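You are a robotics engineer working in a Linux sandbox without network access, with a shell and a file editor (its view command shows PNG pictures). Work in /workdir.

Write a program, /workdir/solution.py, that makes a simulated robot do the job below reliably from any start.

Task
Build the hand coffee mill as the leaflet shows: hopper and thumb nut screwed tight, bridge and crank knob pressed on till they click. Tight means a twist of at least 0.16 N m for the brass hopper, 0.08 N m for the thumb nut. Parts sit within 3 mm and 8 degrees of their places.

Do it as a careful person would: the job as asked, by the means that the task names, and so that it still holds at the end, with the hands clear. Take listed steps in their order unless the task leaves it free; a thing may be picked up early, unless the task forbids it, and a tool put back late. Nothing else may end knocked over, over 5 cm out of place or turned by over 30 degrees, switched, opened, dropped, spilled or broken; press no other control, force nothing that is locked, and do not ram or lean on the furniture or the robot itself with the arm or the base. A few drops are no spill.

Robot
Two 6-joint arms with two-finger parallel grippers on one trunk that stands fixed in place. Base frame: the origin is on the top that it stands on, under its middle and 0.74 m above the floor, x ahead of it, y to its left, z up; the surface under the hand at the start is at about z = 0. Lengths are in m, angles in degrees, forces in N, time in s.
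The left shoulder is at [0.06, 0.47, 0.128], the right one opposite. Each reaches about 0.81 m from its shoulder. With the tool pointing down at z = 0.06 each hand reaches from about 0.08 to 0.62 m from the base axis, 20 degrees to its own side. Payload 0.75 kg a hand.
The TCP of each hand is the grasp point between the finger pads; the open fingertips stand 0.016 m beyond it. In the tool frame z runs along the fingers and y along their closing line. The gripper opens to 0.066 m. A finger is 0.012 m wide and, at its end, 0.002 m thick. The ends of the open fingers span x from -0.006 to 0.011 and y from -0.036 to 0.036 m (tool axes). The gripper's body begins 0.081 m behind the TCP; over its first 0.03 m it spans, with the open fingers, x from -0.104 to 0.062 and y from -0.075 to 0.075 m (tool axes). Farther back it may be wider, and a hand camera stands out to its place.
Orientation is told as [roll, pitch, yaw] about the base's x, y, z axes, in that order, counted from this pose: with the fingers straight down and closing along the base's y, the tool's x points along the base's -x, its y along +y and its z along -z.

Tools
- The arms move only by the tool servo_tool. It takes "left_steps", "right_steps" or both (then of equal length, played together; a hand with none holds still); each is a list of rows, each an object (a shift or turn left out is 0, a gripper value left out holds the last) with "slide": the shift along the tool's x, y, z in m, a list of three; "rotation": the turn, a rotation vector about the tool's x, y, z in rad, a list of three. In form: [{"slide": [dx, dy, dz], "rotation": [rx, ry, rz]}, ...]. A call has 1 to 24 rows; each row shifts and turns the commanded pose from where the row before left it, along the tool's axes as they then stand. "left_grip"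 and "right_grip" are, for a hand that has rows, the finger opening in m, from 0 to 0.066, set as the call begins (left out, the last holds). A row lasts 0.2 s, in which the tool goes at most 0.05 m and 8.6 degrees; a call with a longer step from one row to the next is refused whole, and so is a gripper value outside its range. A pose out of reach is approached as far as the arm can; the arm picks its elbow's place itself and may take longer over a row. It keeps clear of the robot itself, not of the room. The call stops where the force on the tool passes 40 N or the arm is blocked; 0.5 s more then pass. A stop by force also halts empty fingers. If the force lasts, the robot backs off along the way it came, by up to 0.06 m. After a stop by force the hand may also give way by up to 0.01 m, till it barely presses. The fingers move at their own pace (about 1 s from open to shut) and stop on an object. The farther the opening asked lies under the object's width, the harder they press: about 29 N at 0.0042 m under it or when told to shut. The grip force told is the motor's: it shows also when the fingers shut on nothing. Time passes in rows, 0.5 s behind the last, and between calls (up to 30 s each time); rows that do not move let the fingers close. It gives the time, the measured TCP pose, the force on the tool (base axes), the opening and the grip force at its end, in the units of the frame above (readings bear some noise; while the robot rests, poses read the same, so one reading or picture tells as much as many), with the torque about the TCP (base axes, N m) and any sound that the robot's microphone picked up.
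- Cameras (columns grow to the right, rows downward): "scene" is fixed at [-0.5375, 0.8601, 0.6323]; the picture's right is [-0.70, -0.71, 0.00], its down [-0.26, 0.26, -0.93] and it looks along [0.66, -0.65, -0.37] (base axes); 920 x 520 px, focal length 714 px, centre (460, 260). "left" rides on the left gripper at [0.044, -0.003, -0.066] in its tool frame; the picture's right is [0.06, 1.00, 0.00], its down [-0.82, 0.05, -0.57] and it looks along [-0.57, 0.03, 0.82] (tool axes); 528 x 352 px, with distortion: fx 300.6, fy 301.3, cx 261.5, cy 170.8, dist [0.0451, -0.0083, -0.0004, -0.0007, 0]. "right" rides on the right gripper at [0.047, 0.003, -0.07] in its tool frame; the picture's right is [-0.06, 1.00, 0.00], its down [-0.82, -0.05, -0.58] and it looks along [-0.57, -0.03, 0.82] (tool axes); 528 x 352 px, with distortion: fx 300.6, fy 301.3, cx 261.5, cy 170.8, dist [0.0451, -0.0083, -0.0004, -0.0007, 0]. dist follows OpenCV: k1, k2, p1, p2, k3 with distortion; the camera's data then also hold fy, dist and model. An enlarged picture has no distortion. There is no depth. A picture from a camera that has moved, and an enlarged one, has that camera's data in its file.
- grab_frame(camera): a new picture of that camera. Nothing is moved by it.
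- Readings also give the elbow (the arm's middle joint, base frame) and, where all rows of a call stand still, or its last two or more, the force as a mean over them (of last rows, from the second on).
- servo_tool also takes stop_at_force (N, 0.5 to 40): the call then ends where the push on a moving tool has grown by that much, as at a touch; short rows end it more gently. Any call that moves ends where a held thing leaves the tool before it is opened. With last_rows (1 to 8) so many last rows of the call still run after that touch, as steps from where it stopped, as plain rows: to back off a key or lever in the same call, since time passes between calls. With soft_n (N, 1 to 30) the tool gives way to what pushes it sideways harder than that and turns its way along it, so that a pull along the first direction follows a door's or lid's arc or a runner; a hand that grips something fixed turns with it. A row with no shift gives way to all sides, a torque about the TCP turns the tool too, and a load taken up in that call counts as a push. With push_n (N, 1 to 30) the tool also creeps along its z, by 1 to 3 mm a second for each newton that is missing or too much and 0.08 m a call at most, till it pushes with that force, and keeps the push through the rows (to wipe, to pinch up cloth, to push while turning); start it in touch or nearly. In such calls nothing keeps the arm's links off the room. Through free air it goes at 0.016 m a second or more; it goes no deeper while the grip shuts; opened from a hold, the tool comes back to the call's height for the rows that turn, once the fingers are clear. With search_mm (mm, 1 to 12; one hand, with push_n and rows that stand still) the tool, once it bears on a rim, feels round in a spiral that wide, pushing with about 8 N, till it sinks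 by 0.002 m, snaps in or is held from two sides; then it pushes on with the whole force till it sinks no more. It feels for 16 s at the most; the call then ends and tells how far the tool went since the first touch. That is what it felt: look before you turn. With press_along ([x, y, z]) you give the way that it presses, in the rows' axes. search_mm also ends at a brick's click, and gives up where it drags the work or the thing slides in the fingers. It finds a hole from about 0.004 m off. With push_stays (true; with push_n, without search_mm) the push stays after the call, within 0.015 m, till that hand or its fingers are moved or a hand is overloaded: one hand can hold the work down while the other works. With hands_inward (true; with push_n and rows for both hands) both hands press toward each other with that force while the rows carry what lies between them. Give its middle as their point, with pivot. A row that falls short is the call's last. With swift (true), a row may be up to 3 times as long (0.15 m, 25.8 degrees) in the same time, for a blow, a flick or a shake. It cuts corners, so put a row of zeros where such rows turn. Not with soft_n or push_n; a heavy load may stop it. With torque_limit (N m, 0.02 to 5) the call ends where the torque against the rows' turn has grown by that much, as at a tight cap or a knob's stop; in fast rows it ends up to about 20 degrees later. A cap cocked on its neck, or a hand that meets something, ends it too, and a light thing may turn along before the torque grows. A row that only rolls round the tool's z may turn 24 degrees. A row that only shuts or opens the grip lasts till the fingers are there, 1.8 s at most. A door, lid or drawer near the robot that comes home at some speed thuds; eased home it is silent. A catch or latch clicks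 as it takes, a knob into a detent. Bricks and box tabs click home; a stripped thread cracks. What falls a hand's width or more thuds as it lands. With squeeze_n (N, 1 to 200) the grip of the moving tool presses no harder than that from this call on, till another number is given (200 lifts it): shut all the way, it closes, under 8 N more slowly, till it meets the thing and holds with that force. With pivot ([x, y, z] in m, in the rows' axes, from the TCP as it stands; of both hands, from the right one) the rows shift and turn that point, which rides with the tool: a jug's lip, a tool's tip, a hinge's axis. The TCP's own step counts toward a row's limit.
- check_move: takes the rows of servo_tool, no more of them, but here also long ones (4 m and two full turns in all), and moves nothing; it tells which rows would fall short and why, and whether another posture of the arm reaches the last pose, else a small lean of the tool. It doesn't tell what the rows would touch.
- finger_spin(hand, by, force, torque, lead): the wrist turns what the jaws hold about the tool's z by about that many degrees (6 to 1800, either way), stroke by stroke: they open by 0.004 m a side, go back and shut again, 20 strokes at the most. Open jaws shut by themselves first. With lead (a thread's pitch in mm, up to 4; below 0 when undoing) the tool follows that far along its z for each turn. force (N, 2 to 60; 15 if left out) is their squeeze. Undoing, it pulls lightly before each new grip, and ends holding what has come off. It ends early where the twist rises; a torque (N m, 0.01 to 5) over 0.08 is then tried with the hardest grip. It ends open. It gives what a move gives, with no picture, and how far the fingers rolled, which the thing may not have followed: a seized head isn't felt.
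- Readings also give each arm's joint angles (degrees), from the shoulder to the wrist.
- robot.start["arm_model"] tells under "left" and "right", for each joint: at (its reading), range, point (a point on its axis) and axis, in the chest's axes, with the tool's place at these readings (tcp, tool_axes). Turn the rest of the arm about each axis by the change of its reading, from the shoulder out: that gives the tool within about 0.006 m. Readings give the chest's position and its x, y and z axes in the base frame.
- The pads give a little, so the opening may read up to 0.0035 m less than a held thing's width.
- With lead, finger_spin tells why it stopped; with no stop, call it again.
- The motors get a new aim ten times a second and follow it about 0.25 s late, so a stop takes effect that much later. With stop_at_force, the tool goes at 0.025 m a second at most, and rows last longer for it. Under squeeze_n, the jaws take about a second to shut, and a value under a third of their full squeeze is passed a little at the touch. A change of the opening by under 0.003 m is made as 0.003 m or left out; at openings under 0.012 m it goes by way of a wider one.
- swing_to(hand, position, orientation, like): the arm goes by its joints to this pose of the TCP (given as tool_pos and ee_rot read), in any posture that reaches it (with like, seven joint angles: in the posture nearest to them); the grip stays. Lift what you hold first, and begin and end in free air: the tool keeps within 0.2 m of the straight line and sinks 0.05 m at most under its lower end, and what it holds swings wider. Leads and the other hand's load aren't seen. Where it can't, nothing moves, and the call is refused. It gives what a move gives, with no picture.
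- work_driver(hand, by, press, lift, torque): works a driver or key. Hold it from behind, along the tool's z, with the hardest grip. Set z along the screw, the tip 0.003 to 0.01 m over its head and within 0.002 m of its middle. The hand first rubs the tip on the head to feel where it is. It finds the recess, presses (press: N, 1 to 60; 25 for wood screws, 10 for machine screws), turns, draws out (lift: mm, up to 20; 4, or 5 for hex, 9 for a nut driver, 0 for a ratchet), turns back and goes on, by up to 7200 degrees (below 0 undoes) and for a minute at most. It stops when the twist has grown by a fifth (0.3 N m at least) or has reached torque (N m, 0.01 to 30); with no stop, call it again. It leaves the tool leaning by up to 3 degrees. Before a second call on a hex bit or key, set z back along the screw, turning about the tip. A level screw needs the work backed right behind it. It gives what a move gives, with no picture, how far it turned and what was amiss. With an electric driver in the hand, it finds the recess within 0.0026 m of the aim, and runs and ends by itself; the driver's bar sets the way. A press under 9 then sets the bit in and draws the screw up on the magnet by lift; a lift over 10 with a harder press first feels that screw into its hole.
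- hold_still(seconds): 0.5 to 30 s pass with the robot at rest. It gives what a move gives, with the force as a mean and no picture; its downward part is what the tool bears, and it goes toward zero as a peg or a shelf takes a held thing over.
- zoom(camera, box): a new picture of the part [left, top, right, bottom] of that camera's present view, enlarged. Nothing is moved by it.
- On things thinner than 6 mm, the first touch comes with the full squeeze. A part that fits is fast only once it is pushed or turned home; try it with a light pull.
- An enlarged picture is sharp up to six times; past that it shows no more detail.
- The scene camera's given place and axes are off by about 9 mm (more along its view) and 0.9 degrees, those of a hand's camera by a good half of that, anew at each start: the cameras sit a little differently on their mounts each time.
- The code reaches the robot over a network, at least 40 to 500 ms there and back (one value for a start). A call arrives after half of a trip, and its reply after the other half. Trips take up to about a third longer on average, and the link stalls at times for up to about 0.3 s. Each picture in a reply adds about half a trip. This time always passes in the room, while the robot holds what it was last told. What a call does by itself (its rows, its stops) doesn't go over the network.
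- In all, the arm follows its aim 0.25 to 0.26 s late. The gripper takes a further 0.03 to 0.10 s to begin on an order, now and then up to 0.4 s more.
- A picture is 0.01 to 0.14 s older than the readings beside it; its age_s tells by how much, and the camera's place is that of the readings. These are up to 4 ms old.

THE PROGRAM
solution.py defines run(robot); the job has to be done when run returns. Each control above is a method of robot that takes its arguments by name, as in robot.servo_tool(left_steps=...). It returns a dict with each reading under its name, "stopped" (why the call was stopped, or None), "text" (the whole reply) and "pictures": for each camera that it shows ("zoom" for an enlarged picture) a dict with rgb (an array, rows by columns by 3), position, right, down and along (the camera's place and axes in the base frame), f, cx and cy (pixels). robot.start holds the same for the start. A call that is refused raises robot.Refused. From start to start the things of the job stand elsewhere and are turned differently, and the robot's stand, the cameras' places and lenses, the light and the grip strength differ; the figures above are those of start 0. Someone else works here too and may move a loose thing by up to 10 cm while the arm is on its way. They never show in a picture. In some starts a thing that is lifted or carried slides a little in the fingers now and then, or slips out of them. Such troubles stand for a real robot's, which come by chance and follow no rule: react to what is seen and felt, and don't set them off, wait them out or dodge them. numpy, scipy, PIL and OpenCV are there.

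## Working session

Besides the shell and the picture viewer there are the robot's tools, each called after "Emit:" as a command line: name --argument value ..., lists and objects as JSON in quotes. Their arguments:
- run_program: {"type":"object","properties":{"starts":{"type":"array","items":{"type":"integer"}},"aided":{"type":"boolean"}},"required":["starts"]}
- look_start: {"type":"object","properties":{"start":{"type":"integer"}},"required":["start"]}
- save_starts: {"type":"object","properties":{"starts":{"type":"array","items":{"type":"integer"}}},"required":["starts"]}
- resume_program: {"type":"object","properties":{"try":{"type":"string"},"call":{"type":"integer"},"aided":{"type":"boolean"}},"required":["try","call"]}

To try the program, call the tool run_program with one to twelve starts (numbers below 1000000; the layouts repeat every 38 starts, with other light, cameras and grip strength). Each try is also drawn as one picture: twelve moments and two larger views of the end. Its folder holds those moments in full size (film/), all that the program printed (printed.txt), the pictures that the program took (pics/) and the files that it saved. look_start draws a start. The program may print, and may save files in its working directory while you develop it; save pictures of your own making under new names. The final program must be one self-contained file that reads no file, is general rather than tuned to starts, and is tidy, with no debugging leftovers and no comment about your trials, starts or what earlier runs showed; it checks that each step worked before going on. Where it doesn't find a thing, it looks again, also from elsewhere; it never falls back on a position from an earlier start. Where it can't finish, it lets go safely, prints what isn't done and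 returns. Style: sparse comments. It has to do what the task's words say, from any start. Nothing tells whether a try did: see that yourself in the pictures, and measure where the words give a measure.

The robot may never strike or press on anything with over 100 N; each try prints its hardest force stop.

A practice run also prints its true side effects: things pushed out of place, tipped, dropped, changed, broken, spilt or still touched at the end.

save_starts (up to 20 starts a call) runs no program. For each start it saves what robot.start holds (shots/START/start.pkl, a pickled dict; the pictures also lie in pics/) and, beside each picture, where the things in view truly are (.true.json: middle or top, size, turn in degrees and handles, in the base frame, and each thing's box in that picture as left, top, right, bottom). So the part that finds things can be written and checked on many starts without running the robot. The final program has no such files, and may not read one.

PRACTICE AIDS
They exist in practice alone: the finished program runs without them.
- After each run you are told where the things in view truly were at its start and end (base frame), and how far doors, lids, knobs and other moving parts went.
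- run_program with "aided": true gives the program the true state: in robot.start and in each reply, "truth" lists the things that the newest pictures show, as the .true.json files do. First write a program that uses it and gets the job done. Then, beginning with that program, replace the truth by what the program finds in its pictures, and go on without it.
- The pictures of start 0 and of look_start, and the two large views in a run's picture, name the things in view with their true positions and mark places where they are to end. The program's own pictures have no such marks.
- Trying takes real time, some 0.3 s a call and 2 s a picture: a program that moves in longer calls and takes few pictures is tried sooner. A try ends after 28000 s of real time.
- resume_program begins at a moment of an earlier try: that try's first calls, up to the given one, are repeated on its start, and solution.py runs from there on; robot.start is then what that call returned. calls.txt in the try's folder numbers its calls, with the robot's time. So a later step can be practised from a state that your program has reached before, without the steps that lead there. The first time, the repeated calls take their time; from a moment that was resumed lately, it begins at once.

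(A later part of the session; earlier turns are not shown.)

```bash
cd /workdir && cat src/p0_base.py src/p1_shape.py src/p2_parts.py
```

```text
"""Builds the hand coffee mill: every part is found and steered by fitting its outline in the hand cameras."""
from contextlib import suppress
from copy import copy
from functools import lru_cache
from itertools import islice, product

import numpy as np
import cv2
from numpy.lib.stride_tricks import sliding_window_view
from scipy.spatial import ConvexHull
from scipy.spatial.transform import Rotation

MM = 1e-3
DEG = np.pi / 180
EX, EY, EZ = np.eye(3)


# ---------------------------------------------------------------- poses

def unit(v):
    v = np.asarray(v, float)
    return v / (np.linalg.norm(v, axis=-1, keepdims=True) + 1e-12)


def norm(v):
    return float(np.linalg.norm(v))


def wrap(angle, period=2 * np.pi):
    return (angle + period / 2) % period - period / 2


def rot(vector):
    return cv2.Rodrigues(np.asarray(vector, float))[0]


def rotvec(matrix):
    return Rotation.from_matrix(matrix[:3, :3]).as_rotvec()


def pose(p=(0, 0, 0), turn=None):
    T = np.eye(4)
    T[:3, 3] = p
    if turn is not None:
        turn = np.asarray(turn, float)
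        T[:3, :3] = turn if turn.ndim == 2 else rot(turn)
    return T


def inv(T):
    return pose(-T[:3, :3].T @ T[:3, 3], T[:3, :3].T)


def apply(T, points):
    return np.asarray(points) @ T[:3, :3].T + T[:3, 3]


def shifted(T, by):
    return pose(T[:3, 3] + by, T[:3, :3])


def nudged(T, step):
    """Shifts a pose and turns it about its own origin, both in the outer axes."""
    return pose(T[:3, 3] + step[:3], rot(step[3:]) @ T[:3, :3])


def gap_to(A, B):
    return np.r_[B[:3, 3] - A[:3, 3], rotvec(B[:3, :3] @ A[:3, :3].T)]


def squared_up(matrix):
    u, _, v = np.linalg.svd(np.asarray(matrix, float))
    return u @ v


def turn_between(a, b):
    axis = np.cross(unit(a), unit(b))
    return unit(axis) * np.arctan2(norm(axis), unit(a) @ unit(b))


def heading(v):
    return float(np.arctan2(v[1], v[0]))


def level(angle):
    return np.array([np.cos(angle), np.sin(angle), 0.0])


def tilt_of(T):
    return float(np.arccos(np.clip(T[2, 2], -1, 1)))


# ---------------------------------------------------------------- shapes

class Shape:
    """Solids that hide what lies behind them, and the edges that show in a picture. Built in mm."""

    def __init__(self):
        self.points, self.tangents, self.weights = np.zeros((0, 3)), np.zeros((0, 3)), np.zeros(0)
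        self.bands, self.walls, self.hulls = np.zeros((0, 6)), [], []
        self.corners = np.zeros((0, 3))

    def _add(self, points, tangents, weight):
        self.points = np.vstack([self.points, points * MM])
        self.tangents = np.vstack([self.tangents, tangents])
        self.weights = np.r_[self.weights, np.full(len(points), weight)]
        return self

    def circle(self, r, z, n=40, at=(0, 0), weight=1.0, arc=(0, 360)):
        a = (arc[0] + (np.arange(n) + 0.5) / n * (arc[1] - arc[0])) * DEG
        ring = np.c_[at[0] + r * np.cos(a), at[1] + r * np.sin(a), np.full(n, z)]
        return self._add(ring, np.c_[-np.sin(a), np.cos(a), np.zeros(n)], weight)

    def line(self, a, b, n=12, weight=1.0):
        a, b = np.array(a, float), np.array(b, float)
        s = (np.arange(n)[:, None] + 0.5) / n
        return self._add(a + s * (b - a), np.tile(unit(b - a), (n, 1)), weight)

    def loop(self, corners, n=12, weight=1.0):
        for a, b in zip(corners, corners[1:] + corners[:1]):
            self.line(a, b, n, weight)
        return self

    def wall(self, r0, z0, r1, z1, n=8, at=(0, 0), weight=1.0):
        """The two outlines of a round wall, which depend on where it is seen from."""
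        self.walls.append((np.array([r0, z0, r1, z1, *at]) * MM, n, weight))
        return self

    def lathe(self, profile, at=(0, 0)):
        p = np.array(profile, float)
        bands = np.c_[p, np.roll(p, -1, 0), np.tile(at, (len(p), 1))]
        self.bands = np.vstack([self.bands, bands[np.maximum(bands[:, 0], bands[:, 2]) > 0] * MM])
        r, a = p[:, 0].max(), np.arange(12) * np.pi / 6
        rims = [np.c_[at[0] + r * np.cos(a), at[1] + r * np.sin(a), np.full(12, z)] for z in (p[:, 1].min(), p[:, 1].max())]
        self.corners = np.vstack([self.corners, np.vstack(rims) * MM])
        return self

    def hull(self, corners):
        corners = np.array(corners, float) * MM
        self.hulls.append(np.unique(ConvexHull(corners).equations.round(9), axis=0))
        self.corners = np.vstack([self.corners, corners])
        return self

    def block(self, xs, ys, zs):
        return self.hull([(x, y, z) for x in xs for y in ys for z in zs])

    def turned(self, profile, unseen=(), walls=(), at=(0, 0)):
        """A round solid with a circle at each corner of its profile."""
        for k, (r, z) in enumerate(profile):
            if r > 0 and k not in unseen:
                self.circle(r, z, int(np.clip(3 * r, 14, 48)), at)
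        for k in walls:
            self.wall(*profile[k], *profile[k + 1], int(np.clip(0.7 * abs(profile[k + 1][1] - profile[k][1]), 4, 16)), at)
        return self.lathe(profile, at)

    def bare(self):
        edges = copy(self)
        edges.hulls = []
        return edges

    def edges(self, eye):
        points, tangents, weights = [self.points], [self.tangents], [self.weights]
        for (r0, z0, r1, z1, x, y), n, weight in self.walls:
            e = eye - (x, y, 0)
            cosine = (r0 + (r1 - r0) * (e[2] - z0) / (z1 - z0)) / (np.hypot(e[0], e[1]) + 1e-9)
            for side in (-1, 1):
                out = level(heading(e) + side * np.arccos(np.clip(cosine, -1, 1)))
                a, b = out * (r0 + 2e-5) + (x, y, z0), out * (r1 + 2e-5) + (x, y, z1)
                points.append(a + (np.arange(n)[:, None] + 0.5) / n * (b - a))
                tangents.append(np.tile(unit(b - a), (n, 1)))
                weights.append(np.full(n, weight if abs(cosine) < 0.98 else 0.0))
        return np.vstack(points), np.vstack(tangents), np.concatenate(weights)

    def hides(self, points, eye, skin=0.5 * MM):
        """Which of the points cannot be seen from the eye."""
        rays = eye - points
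        reach = np.linalg.norm(rays, axis=1)
        rays = rays / reach[:, None]
        hidden = np.zeros(len(points), bool)
        with np.errstate(divide='ignore', invalid='ignore'):
            for planes in self.hulls:
                rate = rays @ planes[:, :3].T
                t = -(points @ planes[:, :3].T + planes[:, 3]) / np.where(abs(rate) < 1e-9, 1e-9, rate)
                first = np.maximum(np.where(rate < 0, t, -1).max(1), 0)
                hidden |= np.minimum(np.where(rate >= 0, t, 9).min(1), reach) - first > skin
            if len(self.bands):
                r0, z0, r1, z1, x, y = self.bands.T
                px, py, pz = points[:, :1] - x, points[:, 1:2] - y, points[:, 2:] - z0
                dx, dy, dz = rays[:, :1], rays[:, 1:2], rays[:, 2:]
                flat = abs(z1 - z0) < 1e-7
                t = -pz / dz
                r = np.hypot(px + t * dx, py + t * dy)
                hit = flat & (t > skin) & (t < reach[:, None]) & ((r - r0) * (r - r1) < 0)
                slope = (r1 - r0) / np.where(flat, 1, z1 - z0)
                rim = r0 + slope * pz
                a = dx * dx + dy * dy - (slope * dz) ** 2
                b = px * dx + py * dy - rim * slope * dz
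                root = np.sqrt(b * b - a * (px * px + py * py - rim * rim))
                for t in ((-b + root) / a, (-b - root) / a):
                    z = pz + t * dz
                    hit |= ~flat & (t > skin) & (t < reach[:, None]) & (z * (z - z1 + z0) < 0)
                hidden |= hit.any(1)
        return hidden


class Group:
    """Several shapes, each at its pose, taken as one."""

    def __init__(self, members):
        self.members = [(shape, T, inv(T)) for shape, T in members]
        self.corners = np.vstack([apply(T, shape.corners) for shape, T in members])

    def edges(self, eye):
        each = [(T, *shape.edges(apply(back, eye))) for shape, T, back in self.members]
        return [np.concatenate(same) for same in zip(*[(apply(T, p), t @ T[:3, :3].T, w) for T, p, t, w in each])]

    def hides(self, points, eye):
        hidden = np.zeros(len(points), bool)
        for shape, _, back in self.members:
            hidden[~hidden] = shape.hides(apply(back, points[~hidden]), apply(back, eye))
        return hidden


# ---------------------------------------------------------------- the kit (mm, each part standing on z = 0)

def oblong(x, y, z):
    return [(-x, -y, z), (x, -y, z), (x, y, z), (-x, y, z)]


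def hexagon(across, z):
    return [tuple(level((k + 0.5) * np.pi / 3) * across / np.sqrt(3) + z * EZ) for k in range(6)]


def case_shape(front=True):
    s = Shape()
    s.block((-61.5, 61.5), (-61.5, 61.5), (2, 14.2)).loop(oblong(61.5, 61.5, 14.3), 10).loop(oblong(61.5, 61.5, 2), 10, 0.6)
    s.block((-56, 56), (-56, 56), (56, 76)).loop(oblong(56, 56, 76), 16).loop(oblong(56, 56, 56), 10, 0.6)
    for x, y, _ in oblong(1, 1, 0):
        s.line((56 * x, 56 * y, 56), (56 * x, 56 * y, 76), 4).line((52 * x, 52 * y, 14), (52 * x, 52 * y, 56), 6)
    a, b, c, d = oblong(52, 52, 14.3)
    s.line(b, c, 10).line(c, d, 10).line(d, a, 10)
    if front:
        s.block((-52, -28.6), (-52, 52), (14, 56)).block((28.6, 52), (-52, 52), (14, 56)).block((-29, 29), (40, 52), (14, 56))
        for x in (-1, 1):
            s.line((52 * x, -52, 14.3), (28.6 * x, -52, 14.3), 4).line((28.6 * x, -52, 14), (28.6 * x, -52, 56), 8)
    else:
        s.block((-52, 52), (-52, 52), (14, 56)).line(a, b, 10)
    collar = [(34, 76.05), (34, 80), (26.5, 80), (26.5, 90), (24.4, 90), (23.5, 89), (23.5, 80), (12.2, 80), (11.3, 79.1), (11.3, 76.05)]
    return s.turned(collar, (5, 8), (2,)).circle(4.25, 76.05, 14)


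def drawer_shape():
    s, w, l, h, t = Shape(), 27.6, 45, 39.7, 3.1
    s.block((-w, t - w), (-l, l), (0, h)).block((w - t, w), (-l, l), (0, h)).block((-w, w), (-l, l), (0, 2))
    s.block((-w, w), (-l, t - l), (0, h)).block((-w, w), (l - t, l), (0, h))
    s.loop(oblong(w, l, h), 14).loop(oblong(w, l, 0), 14).loop(oblong(w - t, l - t, h), 14).loop(oblong(w - t, l - t, 2), 10, 0.5)
    for x, y, _ in oblong(w, l, 0):
        s.line((x, y, 0), (x, y, h), 8)
    rims = [[(8 * np.cos(a), y, 20 + 8 * np.sin(a)) for a in np.arange(12) * np.pi / 6] for y in (-64, -54)]
    return s.hull(rims[0] + rims[1]).loop(rims[0], 2).loop(rims[1], 2).line(rims[0][0], rims[1][0], 6).line(rims[0][6], rims[1][6], 6)


def spindle_shape():
    profile = [(0, 0), (3, 0), (4, 1), (4, 24.5), (7, 24.5), (7, 26.7), (4, 26.7), (4, 68), (4, 110.7), (3.4, 110.8),
               (3.4, 118.8), (2.95, 118.9), (2.95, 127.4), (1.9, 129), (0, 129)]
    s = Shape().turned(profile, (7, 9, 10, 11, 12), (2, 4, 6, 7, 11, 12))
    return s.wall(3.8, 111, 3.8, 118, 5, weight=0.5)


def crank_shape():
    s = Shape().lathe([(3.7, 0), (10, 0), (10, 8), (3.7, 8)]).wall(10, 0, 10, 8, 5).loop(hexagon(7.2, 8), 3)
    s.block((9, 85), (-5.2, 5.2), (0.2, 6.8))
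    for z in (0, 8):
        s.circle(10, z, 32, arc=(32, 328))
    for z in (0.2, 6.8):
        s.line((11, -5.2, z), (85, -5.2, z), 16).line((11, 5.2, z), (85, 5.2, z), 16).line((85, -5.2, z), (85, 5.2, z), 4)
    s.lathe([(0, 6.8), (4, 6.8), (4, 25), (2.8, 26), (0, 26)], (78, 0)).circle(4, 6.8, 14, (78, 0))
    return s.circle(3.2, 25.9, 16, (78, 0), 2.5).wall(4, 6.8, 4, 25, 10, (78, 0), 2.5)


def bridge_shape():
    s = Shape().turned([(25.7, 0), (25.7, 6), (30, 6), (30, 14), (22, 14), (22, 0)], (1,), (0, 2))
    return s.turned([(14.6, 3), (14.6, 14), (12.1, 14), (11.3, 13.2), (11.3, 10), (4.7, 10), (4.7, 3)], (3, 6))


def board_shape():
    return Shape().block((-140, 140), (-130, 130), (0, 9)).loop(oblong(140, 130, 9), 40)


def leaflet_shape():
    s = Shape().block((0, 300), (-210, 210), (-3, 0)).line((0, -210, 0), (0, 210, 0), 60)
    return s.line((0, -210, 0), (80, -210, 0)).line((0, 210, 0), (80, 210, 0))


class Kind:
    """A part: its outline, its paint, its grips and its bulk as rounded boxes (middle, half sizes, corner radius).

    A grip is (x, y, width, height of the fingertips, top of the gripped face, direction of the hand or None for any).
    The paint is a test of colour: weights for the logarithms of red, green and blue, and the least sum.
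    """

    def __init__(self, name, shape, paint=None, grips=(), bulk=None):
        self.name, self.shape, self.paint, self.grips = name, shape, paint, grips
        low, high = shape.corners.min(0), shape.corners.max(0)
        self.middle, self.size, self.height, self.radius = (low + high) / 2, norm(high - low), high[2], -low[0]
        self.round = not shape.hulls
        r, h = self.radius / MM, self.height / MM / 2
        self.bulk = np.array(bulk or [(0, 0, h, r, r, h, r)], float) * MM


def round_part(profile, unseen=(), walls=(0,)):
    return Shape().turned(profile, unseen, walls)


def across(width, top, *tips):
    return [(0, 0, width, tip, top, None) for tip in tips]


RED, BLUE, BRASS = (1, -2, 1, 0.15), (-1, 0, 1, 0.15), (-1, 2, -1, 0.25)
WOOD, STEEL, DARK, LIGHT = (1, 0, -1, 0.35), (-1, 0, 1, -0.4), (0, -1, 0, -4.7), (0, 1, 0, 5.1)
PLAIN_CASE = case_shape(False)
JAMBS = Shape().line((-28.4, -52, 16), (-28.4, -52, 50), 16).line((28.4, -52, 16), (28.4, -52, 50), 16)
CASE = Kind('case', case_shape(), None, across(53, 90, 81.5),
            [(0, 0, 7, 61.5, 61.5, 7, 0), (0, 0, 45, 56, 56, 31, 0), (0, 0, 83, 26.5, 26.5, 7, 26.5)])
DRAWER = Kind('drawer', drawer_shape(), WOOD,
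              [(x, y, width, 20, 40, way) for x, y, width in ((0, -28, 56), (0, -18, 56), (26, 0, 3.1), (-26, 0, 3.1)) for way in (90, -90)]
              + [(0, 43.5, 3.1, 20, 40, way) for way in (0, 180)],
              [(0, 0, 20, 28, 45, 20, 0), (0, -55, 20, 8, 10, 8, 0)])
BEARING = Kind('bearing', round_part([(4.9, 0), (11, 0), (11, 8), (4.9, 8), (4.3, 7.4), (4.3, 0.6)], (4, 5), (1,))
               .circle(9.2, 8, 28).circle(6.05, 8, 20).circle(9.2, 0, 28).circle(6.05, 0, 20), RED, across(22, 8, 3.3))
SPINDLE = Kind('spindle', spindle_shape(), STEEL, across(8, 110, 60, 45), [(0, 0, 64.5, 4, 4, 64.5, 4)])
CONE = Kind('cone burr', round_part([(14, 0), (14, 9), (12.1, 9), (8, 20), (4.3, 20), (4.3, 0)], (2,), (0, 2)),
            STEEL, across(28, 9, 2.5))
RING = Kind('ring burr', round_part([(23, 0), (23, 26), (20, 26), (15, 0)]), BLUE, across(46, 26, 16))
HOPPER = Kind('hopper', round_part([(30, 0), (30, 62), (27, 62), (27, 37), (19, 26.2), (26.6, 26), (26.6, 0)], (5,)),
              BRASS, across(60, 62, 28, 38))
BRIDGE = Kind('bridge', bridge_shape(), DARK, across(60, 14, 7.5))
LID = Kind('lid', round_part([(30, 0), (30, 9), (28, 11), (4.5, 11), (4.5, 5.6), (26, 5.6), (26, 0)], (5,)),
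           WOOD, across(60, 9, 2.5))
SPACER = Kind('spacer', round_part([(5.15, 0), (9, 0), (9, 8), (5.15, 8), (4.35, 7.2), (4.35, 0.8)], (4, 5), (1,)),
              LIGHT, across(18, 8, 2))
CRANK = Kind('crank', crank_shape(), DARK,
             [(x, 0, 10.4, 1.8, 6.8, way) for x in (20, 35) for way in (0, 180)] + [(78, 0, 8, 11, 25, way) for way in (90, -90)],
             [(0, 0, 4, 10, 10, 4, 10), (47, 0, 3.5, 38, 5.2, 3.5, 0), (78, 0, 13, 4, 4, 13, 4)])
NUT = Kind('thumb nut', round_part([(4, 0), (11.75, 0), (11.75, 14.6), (0, 15), (0, 8), (3, 8)], (5,), (1,)),
           BRASS, across(24, 14.6, 4))
KNOB = Kind('crank knob', round_part([(5, 0), (13.9, 0), (13.9, 25), (11.9, 30), (0, 32), (0, 20), (4, 20)], (2, 6), (1, 2)),
            DARK, across(28, 25, 10))

SLAB, RAILS = (0, 0, 4.5, 140, 130, 4.5, 0), [(0, y, 12.5, 20, 3, 3.5, 0) for y in (30, 90)]
BURR_BOARD = Kind('burr board', board_shape(), bulk=[SLAB])
HOLDER = Kind('holder', Shape().lathe([(0, 0), (10.5, 0), (10.5, 25), (0, 25)]))
HOLDER_PLACE = pose((0.085, 0.085, 0.01))
CRANK_BOARD = Kind('crank board', board_shape(), bulk=[SLAB, *RAILS])
LEAFLET = Kind('leaflet', leaflet_shape(), bulk=[(150, 0, -50, 150, 210, 50, 0)])
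LEAFLET_SLOPE = pose((0, 0, 3 * MM), -EY * 62 * DEG)
```

```bash
cd /workdir && cat src/p3_fit.py src/p5_calib.py src/p6_room.py
```

```text
# ---------------------------------------------------------------- fitting a shape to pictures

SLIDE = 24


class View:
    """An undistorted picture, the camera's pose and what of the robot stands in the way."""

    def __init__(self, picture):
        self.rgb = picture['rgb']
        self.f, self.centre = picture['f'], np.array([picture['cx'], picture['cy']]) - 0.5
        self.size = np.array(self.rgb.shape[1::-1])
        self.told = pose(picture['position'], squared_up(np.c_[picture['right'], picture['down'], picture['along']]))
        self.camera, self.blockers, self.grains = self.told, [], {}
        self.tone = cv2.GaussianBlur(self.rgb.astype(np.float32), (0, 0), 0.7) + 25

    @property
    def eye(self):
        return self.camera[:3, 3]

    def local(self, points):
        return (np.asarray(points) - self.eye) @ self.camera[:3, :3]

    def pixels(self, points):
        points = self.local(points)
        return points[..., :2] / np.maximum(points[..., 2:], 1e-3) * self.f + self.centre

    def rays(self, pixels):
        xy = (np.asarray(pixels, float) - self.centre) / self.f
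        return unit(np.concatenate([xy, np.ones_like(xy[..., :1])], -1) @ self.camera[:3, :3].T)

    def at_height(self, pixels, z):
        rays = self.rays(pixels)
        return self.eye + rays * ((z - self.eye[2]) / np.minimum(rays[..., 2:], -0.02))

    def inside(self, pixels, margin=2):
        return ((pixels > margin) & (pixels < self.size - 1 - margin)).all(-1)

    def steps(self, pixels, normals, reach):
        """The change in tone along each normal from -reach to reach pixels, and the tone there."""
        along = np.arange(-reach - 1, reach + 2, dtype=np.float32)[None, :, None]
        line = pixels[:, None].astype(np.float32) + along * normals[:, None].astype(np.float32)
        aside = (normals[:, None, ::-1] * (1, -1)).astype(np.float32)
        tone = sum(cv2.remap(self.tone, line + k * aside, None, cv2.INTER_LINEAR, borderMode=cv2.BORDER_REPLICATE)
                   for k in (-2.5, -1.25, 0, 1.25, 2.5)) / 5
        change = (tone[:, 2:] - tone[:, :-2]) / 2
        grey = change.mean(2, keepdims=True)
        return np.sqrt(grey[..., 0] ** 2 + 2 * ((change - grey) ** 2).mean(2)), tone[:, 1:-1].mean(2)

    def grain(self, pitch):
        """The direction of the edges, doubled and weighed by how clear they are, in cells of so many pixels."""
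        if pitch not in self.grains:
            soft = np.log(cv2.GaussianBlur(self.tone, (0, 0), 0.35 * pitch))
            small = cv2.resize(soft, None, fx=1 / pitch, fy=1 / pitch, interpolation=cv2.INTER_AREA)
            gx, gy = (cv2.Sobel(small, cv2.CV_32F, *d, ksize=3, scale=0.125) for d in ((1, 0), (0, 1)))
            xx, xy, yy = (gx * gx).mean(2), (gx * gy).mean(2), (gy * gy).mean(2)
            size = np.sqrt(xx + yy)
            worth = clarity(0.7 * size) * size / np.maximum(cv2.dilate(size, np.ones((3, 3))), 1e-6) / (xx + yy + 1e-9)
            self.grains[pitch] = [np.pad(a * worth, SLIDE + 2) for a in (xx - yy, 2 * xy)]
        return self.grains[pitch]


def outline(view, shape, T, blockers=()):
    """The visible edge points of a shape: places, pixels, normals in the picture, weights and indices."""
    eye = apply(inv(T), view.eye)
    local, tangents, weights = shape.edges(eye)
    points = apply(T, local)
    pixels = view.pixels(points)
    keep = np.flatnonzero((weights > 0) & (view.local(points)[:, 2] > 0.01) & view.inside(pixels, 3))
    keep = keep[~shape.hides(local[keep], eye)]
    for other, where in [*view.blockers, *blockers]:
        back = inv(where)
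        keep = keep[~other.hides(apply(back, points[keep]), apply(back, view.eye))]
    points, pixels = points[keep], pixels[keep]
    way = unit(view.pixels(points + 1e-4 * tangents[keep] @ T[:3, :3].T) - pixels)
    return points, pixels, way[:, ::-1] * (1, -1), weights[keep], keep


def clarity(strength):
    return strength ** 2 / (strength ** 2 + 0.022 ** 2)


def nearest_edges(view, pixels, normals, spread):
    """For each point the likeliest edge along its normal: its distance in pixels and how much it counts."""
    reach = int(np.clip(2.5 * spread, 3, 60))
    s, tone = view.steps(pixels, normals, reach)
    peak = (s[:, 1:-1] >= s[:, :-2]) & (s[:, 1:-1] > s[:, 2:])
    mid = (s / tone)[:, 1:-1]
    away = np.arange(1 - reach, reach)
    worth = peak * clarity(mid) * (mid / (mid.max(1, keepdims=True) + 1e-9)) ** 0.3 * np.exp(-0.5 * (away / spread) ** 2)
    rows, best = np.arange(len(s)), worth.argmax(1)
    a, b, c = s[rows, best], s[rows, best + 1], s[rows, best + 2]
    return away[best] + np.clip(0.5 * (a - c) / (a - 2 * b + c - 1e-9), -0.5, 0.5), (clarity(mid) * peak)[rows, best]


def pixel_rates(view, points, normals, origin):
    """How far each point moves along its normal for a shift of the shape and a turn about its origin."""
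    local = view.local(points)
    shift = view.f / local[:, 2:] * np.c_[normals, -(normals * local[:, :2]).sum(1) / local[:, 2]] @ view.camera[:3, :3].T
    return np.c_[shift, np.cross(points - origin, shift)]


def stiffness(shift, turn):
    return np.diag(1 / np.r_[np.broadcast_to(shift, 3), np.broadcast_to(turn, 3)] ** 2)


class Fit:
    def __init__(self, T, score, count, firmness):
        self.T, self.score, self.count, self.firmness = T, score, count, firmness


def refine(views, shape, T, prior, blockers=(), spreads=(6, 4, 3, 2, 1.5, 1.2), around=None):
    """Moves the pose till the shape's edges lie on the pictures' edges; the prior ties it to where it is expected."""
    around = T if around is None else around
    score, count, H = 0.0, 0, np.zeros((6, 6))
    for spread in spreads:
        rates, misses, counts, weights = [], [], [], []
        for view in views:
            points, pixels, normals, weight, _ = outline(view, shape, T, blockers)
            if len(points):
                miss, clear = nearest_edges(view, pixels, normals, spread)
                rates.append(pixel_rates(view, points, normals, T[:3, 3]))
                misses.append(miss)
                counts.append(clear * weight)
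                weights.append(weight)
        if not rates:
            return Fit(T, 0.0, 0, H)
        J, miss, worth = np.vstack(rates), np.concatenate(misses), np.concatenate(counts)
        pull, step = gap_to(T, around), np.zeros(6)
        for _ in range(4):
            w = worth / (1 + ((miss - J @ step) / (0.6 * spread)) ** 2) ** 2 / (0.7 + 0.5 * spread) ** 2
            H = (J.T * w) @ J
            step = np.linalg.solve(H + prior, J.T @ (w * miss) + prior @ pull)
        T = nudged(T, step)
        count = len(miss)
        score = float(worth @ np.exp(-0.5 * (miss - J @ step) ** 2) / np.concatenate(weights).sum())
    return Fit(T, score, count, H)


def slide_search(view, shape, T, reach, blockers=(), keep=3, same_height=False, finest=1.5):
    """The poses, shifted across the picture by up to so many pixels, at which most edges are met."""
    points, pixels, normals, weights, _ = outline(view, shape, T, blockers)
    if len(pixels) < 12:
        return []
    pitch = max(finest, np.ceil(2 * reach / SLIDE) / 2)
    radius = max(int(reach / pitch), 1)
    u, v = (np.round((pixels + 0.5) / pitch - 0.5).astype(int) + SLIDE + 2 - radius).T
    cos2, sin2 = (sliding_window_view(a, (2 * radius + 1,) * 2)[v, u] for a in view.grain(pitch))
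    nx, ny = normals.T.astype(np.float32)[..., None, None]
    total = np.tensordot(weights.astype(np.float32), np.maximum(cos2 * (nx * nx - ny * ny) + sin2 * (2 * nx * ny), 0) ** 2, 1)
    away = np.arange(-radius, radius + 1)
    total = cv2.GaussianBlur(total, (0, 0), 0.6) * (1 - 0.1 * (away ** 2 + away[:, None] ** 2) / radius ** 2)
    rows, cols = np.nonzero(total >= cv2.dilate(total, np.ones((5, 5))))
    anchor, found = points.mean(0), []
    for k in np.argsort(-total[rows, cols])[:keep]:
        pixel = view.pixels(anchor) + pitch * np.array([away[cols[k]], away[rows[k]]])
        there = view.at_height(pixel, anchor[2]) if same_height else view.eye + view.rays(pixel) * norm(anchor - view.eye)
        found.append((float(total[rows[k], cols[k]] / weights.sum()), shifted(T, there - anchor)))
    return found


def match(view, shape, T, prior, reach, blockers=(), depths=None):
    """The best fit within reach of the expected pose: at its height, or else at these shares of its distance."""
    ray = apply(T, shape.corners.mean(0)) - view.eye
    pixels = min(reach * view.f / norm(ray), 170)
    starts = [T] + [start for depth in depths or (1,)
                    for _, start in slide_search(view, shape, shifted(T, (depth - 1) * ray), pixels, blockers, 2, not depths)]
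    fits = [refine([view], shape, start, prior, blockers, (10, 8, 6, 4, 3, 2, 1.5, 1.2)[0 if depths else 2:]) for start in starts]
    return max(fits, key=lambda fit: fit.score * min(fit.count, 40))

# ---------------------------------------------------------------- learning the arms' errors

def skew(v):
    return np.array([[0, -v[2], v[1]], [v[2], 0, -v[0]], [-v[1], v[0], 0]])


class Calibration:
    """Joint, bending and camera errors of both arms, fitted to sightings of the case and of the fingertips."""

    def __init__(self, arms):
        self.arms, self.sightings, self.tips, self.stands, self.misfit = arms, [], {}, [], 0.0

    @property
    def case(self):
        x, y, yaw = self.stands[-1]
        return pose((x, y, 0), EZ * yaw)

    def new_stand(self, T):
        self.stands.append(np.array([T[0, 3], T[1, 3], heading(T[:3, 0])]))

    def add(self, view, fit):
        """A sighting that cannot be squared with the others means that the case has been moved."""
        before, stands, errors = self.misfit, list(self.stands), [arm.errors for arm in self.arms]
        self.sightings.append([view.arm, view.q, *self.in_camera(view, fit, 0.35 * MM, 0.15 * DEG), len(stands) - 1])
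        self.solve()
        say('  misfit', round(self.misfit - before))  #D
        if self.misfit - before > 120:
            self.stands, self.sightings[-1][-1] = stands, len(stands)
            for arm, old in zip(self.arms, errors):
                arm.errors = old
            self.new_stand(fit.T)
            self.solve()

    def add_tips(self, view, fit):
        self.tips[view.arm] = self.in_camera(view, fit, 0.15 * MM, 0.15 * DEG)
        self.solve()

    @staticmethod
    def in_camera(view, fit, shift, turn):
        axes = np.kron(np.eye(2), view.camera[:3, :3])
        doubt = np.linalg.inv(axes.T @ fit.firmness @ axes + stiffness(0.02, 0.2)) + np.linalg.inv(stiffness(shift, turn))
        return inv(view.camera) @ fit.T, np.linalg.inv(doubt)

    def solve(self):
        for _ in range(4):
            n = 32 + 3 * len(self.stands)
            H, g = np.eye(n) * 1e-2, np.zeros(n)
            self.misfit = sum(norm(arm.errors / ERROR_SIZES) ** 2 for arm in self.arms)
            for k, arm in enumerate(self.arms):
                own = np.arange(16 * k, 16 * k + 16)
                H[own, own] += ERROR_SIZES ** -2
                g[own] -= arm.errors / ERROR_SIZES ** 2
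                if arm in self.tips:
                    seen, firmness = self.tips[arm]
                    J = np.block([[np.eye(3), -skew(seen[:3, 3])], [np.zeros((3, 3)), np.eye(3)]])
                    miss = gap_to(seen, inv(arm.mount))
                    H[np.ix_(own[6:12], own[6:12])] += J.T @ firmness @ J
                    g[own[6:12]] += J.T @ firmness @ miss
                    self.misfit += miss @ firmness @ miss
            for arm, q, seen, firmness, stand in self.sightings:
                tool, rates, _ = arm.chain(q + arm.bend(q))
                camera = tool @ arm.mount
                back, where = camera[:3, :3].T, camera @ seen
                rates[:3] += np.cross(rates[3:].T, where[:3, 3] - tool[:3, 3]).T
                J, k = np.zeros((6, n)), 16 * self.arms.index(arm)
                J[:, k:k + 6] = np.vstack([back @ rates[:3], back @ rates[3:]])
                J[:, k + 6:k + 12] = np.block([[np.eye(3), -skew(seen[:3, 3])], [np.zeros((3, 3)), np.eye(3)]])
                J[:, k + 12:k + 16] = J[:, k + 1:k + 5] * arm.load(q)[1:5]
                J[:3, 32 + 3 * stand:34 + 3 * stand], J[3:, 34 + 3 * stand] = -back[:, :2], -back[:, 2]
                x, y, yaw = self.stands[stand]
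                miss = gap_to(seen, inv(camera) @ pose((x, y, 0), EZ * yaw))
                miss[3:] -= back[:, 2] * np.round(miss[3:] @ back[:, 2] / (np.pi / 2)) * np.pi / 2
                H += J.T @ firmness @ J
                g += J.T @ firmness @ miss
                self.misfit += miss @ firmness @ miss
            step = np.linalg.solve(H, g)
            for k, arm in enumerate(self.arms):
                arm.errors = arm.errors + step[16 * k:16 * k + 16]
            self.stands = list(np.array(self.stands).reshape(-1, 3) + step[32:].reshape(-1, 3))



# ---------------------------------------------------------------- keeping clear

FINGER = np.array([(16, -1.5, 9.5, 0, 2.5), (-10, -10.5, 14, 0, 14), (-40, -21, 20, 5, 28), (-81, -21, 20, 5, 42)], float)
HAND_BODY = ([(x, y, -96, 15) for x in (-20, 0, 20) for y in range(-60, 61, 20)] + [(47, 0, -76, 16), (47, 0, -96, 16)]
             + [(x, y, -97, 16) for x in (-42, -66, -90) for y in (-20, 0, 20)]
             + [(0, y, -130, 40) for y in (-25, 25)] + [(-70, 0, -130, 40), (0, 0, -170, 42), (0, 0, -205, 42)])


@lru_cache(64)
def hand_balls(gap_mm):
    balls = list(HAND_BODY)
    for z in (16, 11, 5, -2, -10, -20, -30, -42, -56, -70):
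        x0, x1, y0, y1 = (np.interp(-z, -FINGER[:, 0], FINGER[:, k]) for k in range(1, 5))
        spare = np.interp(-z, (5, 30), (0, 4))
        balls += [(x, s * (gap_mm / 2 + y), z, spare) for x in np.linspace(x0, x1, 4) for y in (y0, y1) for s in (-1, 1)]
    return np.array(balls) * MM


@lru_cache(64)
def finger_shape(gap_mm):
    shape = Shape()
    for side in (-1, 1):
        def at(x, y, z):
            return x, side * (gap_mm / 2 + y), z
        a, b, b2, c, d = at(-0.94, -0.15, 15.65), at(8.92, 0, 15.9), at(8.92, 1.55, 15.9), at(-10.24, 2.46, -10), at(13.9, 13.57, -10)
        shape.line(a, c, 16).line(a, b, 10).line(b, b2, 1).line(b2, d, 16)
        shape.hull([at(x, y, 16.2) for x in (-1.2, 9.2) for y in (-0.2, 2)]
                   + [at(x, y, z) for z, x0, x1, y0, y1 in FINGER[1:3] for x in (x0, x1) for y in (y0, y1)])
    return shape


class Thing:
    def __init__(self, kind, T):
        self.kind, self.T = kind, T

    @property
    def middle(self):
        return apply(self.T, self.kind.middle)

    @property
    def solids(self):
        return [(self.T, bulk) for bulk in self.kind.bulk]


def box(middle, half, corner=0.0):
    return np.eye(4), np.r_[middle, half, corner]


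class Space:
    """Rounded boxes, and how near balls come to them."""

    def __init__(self, solids):
        backs = np.array([inv(T @ pose(box[:3])) for T, box in solids])
        self.turns, self.shifts = backs[:, :3, :3].transpose(0, 2, 1), backs[:, None, :3, 3]
        boxes = np.array([box for _, box in solids])[:, None]
        self.core, self.corner = boxes[..., 3:6] - boxes[..., 6:] * (1, 1, 0), boxes[..., 6]

    def distances(self, points):
        x, y, z = np.moveaxis(abs(points @ self.turns + self.shifts) - self.core, 2, 0)
        side = np.hypot(np.maximum(x, 0), np.maximum(y, 0)) + np.minimum(np.maximum(x, y), 0) - self.corner
        return (np.hypot(np.maximum(side, 0), np.maximum(z, 0)) + np.minimum(np.maximum(side, z), 0)).min(0)

    def clearance(self, balls):
        return float((self.distances(balls[:, :3]) - balls[:, 3]).min())


def placed(T, balls):
    return np.c_[apply(T, balls[:, :3]), balls[:, 3]]


def arm_balls(arm, q, gap=None, held=None):
    """Balls round the fingers, the hand, the forearm and what is held."""
    tool, _, pivots = arm.chain(q + arm.bend(q))
    forearm = pivots[2] + np.linspace(0, 0.8, 5)[:, None] * (pivots[4] - pivots[2])
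    balls = [placed(tool, hand_balls(round((arm.gap if gap is None else gap) / MM))), np.c_[forearm, (0.055, 0.045, 0.04, 0.04, 0.04)]]
    if held is not None:
        corners = apply(tool @ held.T, held.kind.shape.corners)
        balls.append(np.c_[corners, np.zeros(len(corners))])
    return np.vstack(balls)


def tucked(arm, q, floor, outer, inner=0.3):
    """The posture with the hand raised to a height and the wrist drawn into easy reach."""
    T = arm.tool(q)
    wrist = T[:3, 3] - 0.2 * T[:3, 2] - arm.shoulder
    rise = max(floor - T[2, 3], 0)
    out = np.hypot(wrist[0], wrist[1])
    limit = np.sqrt(max(0.57 ** 2 - (wrist[2] + rise) ** 2, 0.04))
    return arm.solve(shifted(T, np.r_[wrist[:2] * (np.clip(out, inner, min(outer, limit)) / out - 1), rise]), q)


def sweep(arm, a, b):
    A, B = arm.tool(a), arm.tool(b)
    rows = max(norm(B[:3, 3] - A[:3, 3]) / 0.036, abs(b - a).max() / (7 * DEG), norm(gap_to(A, B)[3:]) / (7 * DEG), 0.01)
    return [a + s * (b - a) for s in arm.timing(rows)]


def route(arm, space, goal, gap=None, margin=0.02):
    """Motor angles, one set a row, that lead to the goal clear of everything; or None."""
    ends = [(arm.tool(q)[:3, 3], space.clearance(arm_balls(arm, q, gap, arm.held)) - 2 * MM) for q in (arm.q, goal)]

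    def clear(q):
        tip = arm.tool(q)[:3, 3]
        need = min(margin, *(room + 0.15 * norm(tip - end) for end, room in ends))
        return space.clearance(arm_balls(arm, q, gap, arm.held)) > need

    def detours():
        yield []
        for floor in (0.08, 0.12, 0.16, 0.2, 0.24, 0.29):
            for span in ((0.6, 0.3), (0.45, 0.3), (0.35, 0.3), (0.6, 0.1)):
                first, last = tucked(arm, arm.q, floor, *span), tucked(arm, goal, floor, *span)
                yield from ([first], [last], [first, last])
        chance = np.random.default_rng(0)
        for _ in range(150):
            yield [tucked(arm, q + chance.normal(0, 0.2, 6), chance.uniform(0.05, 0.3), 0.6) for q in (arm.q, goal)]

    for vias in detours():
        if all(arm.room(q) > 0 for q in vias):
            stops = [arm.q] + vias + [goal]
            path = [q for a, b in zip(stops, stops[1:]) for q in sweep(arm, a, b)]
            if all(clear(q) for q in path[2::4] + path):
                return path
    return None
```

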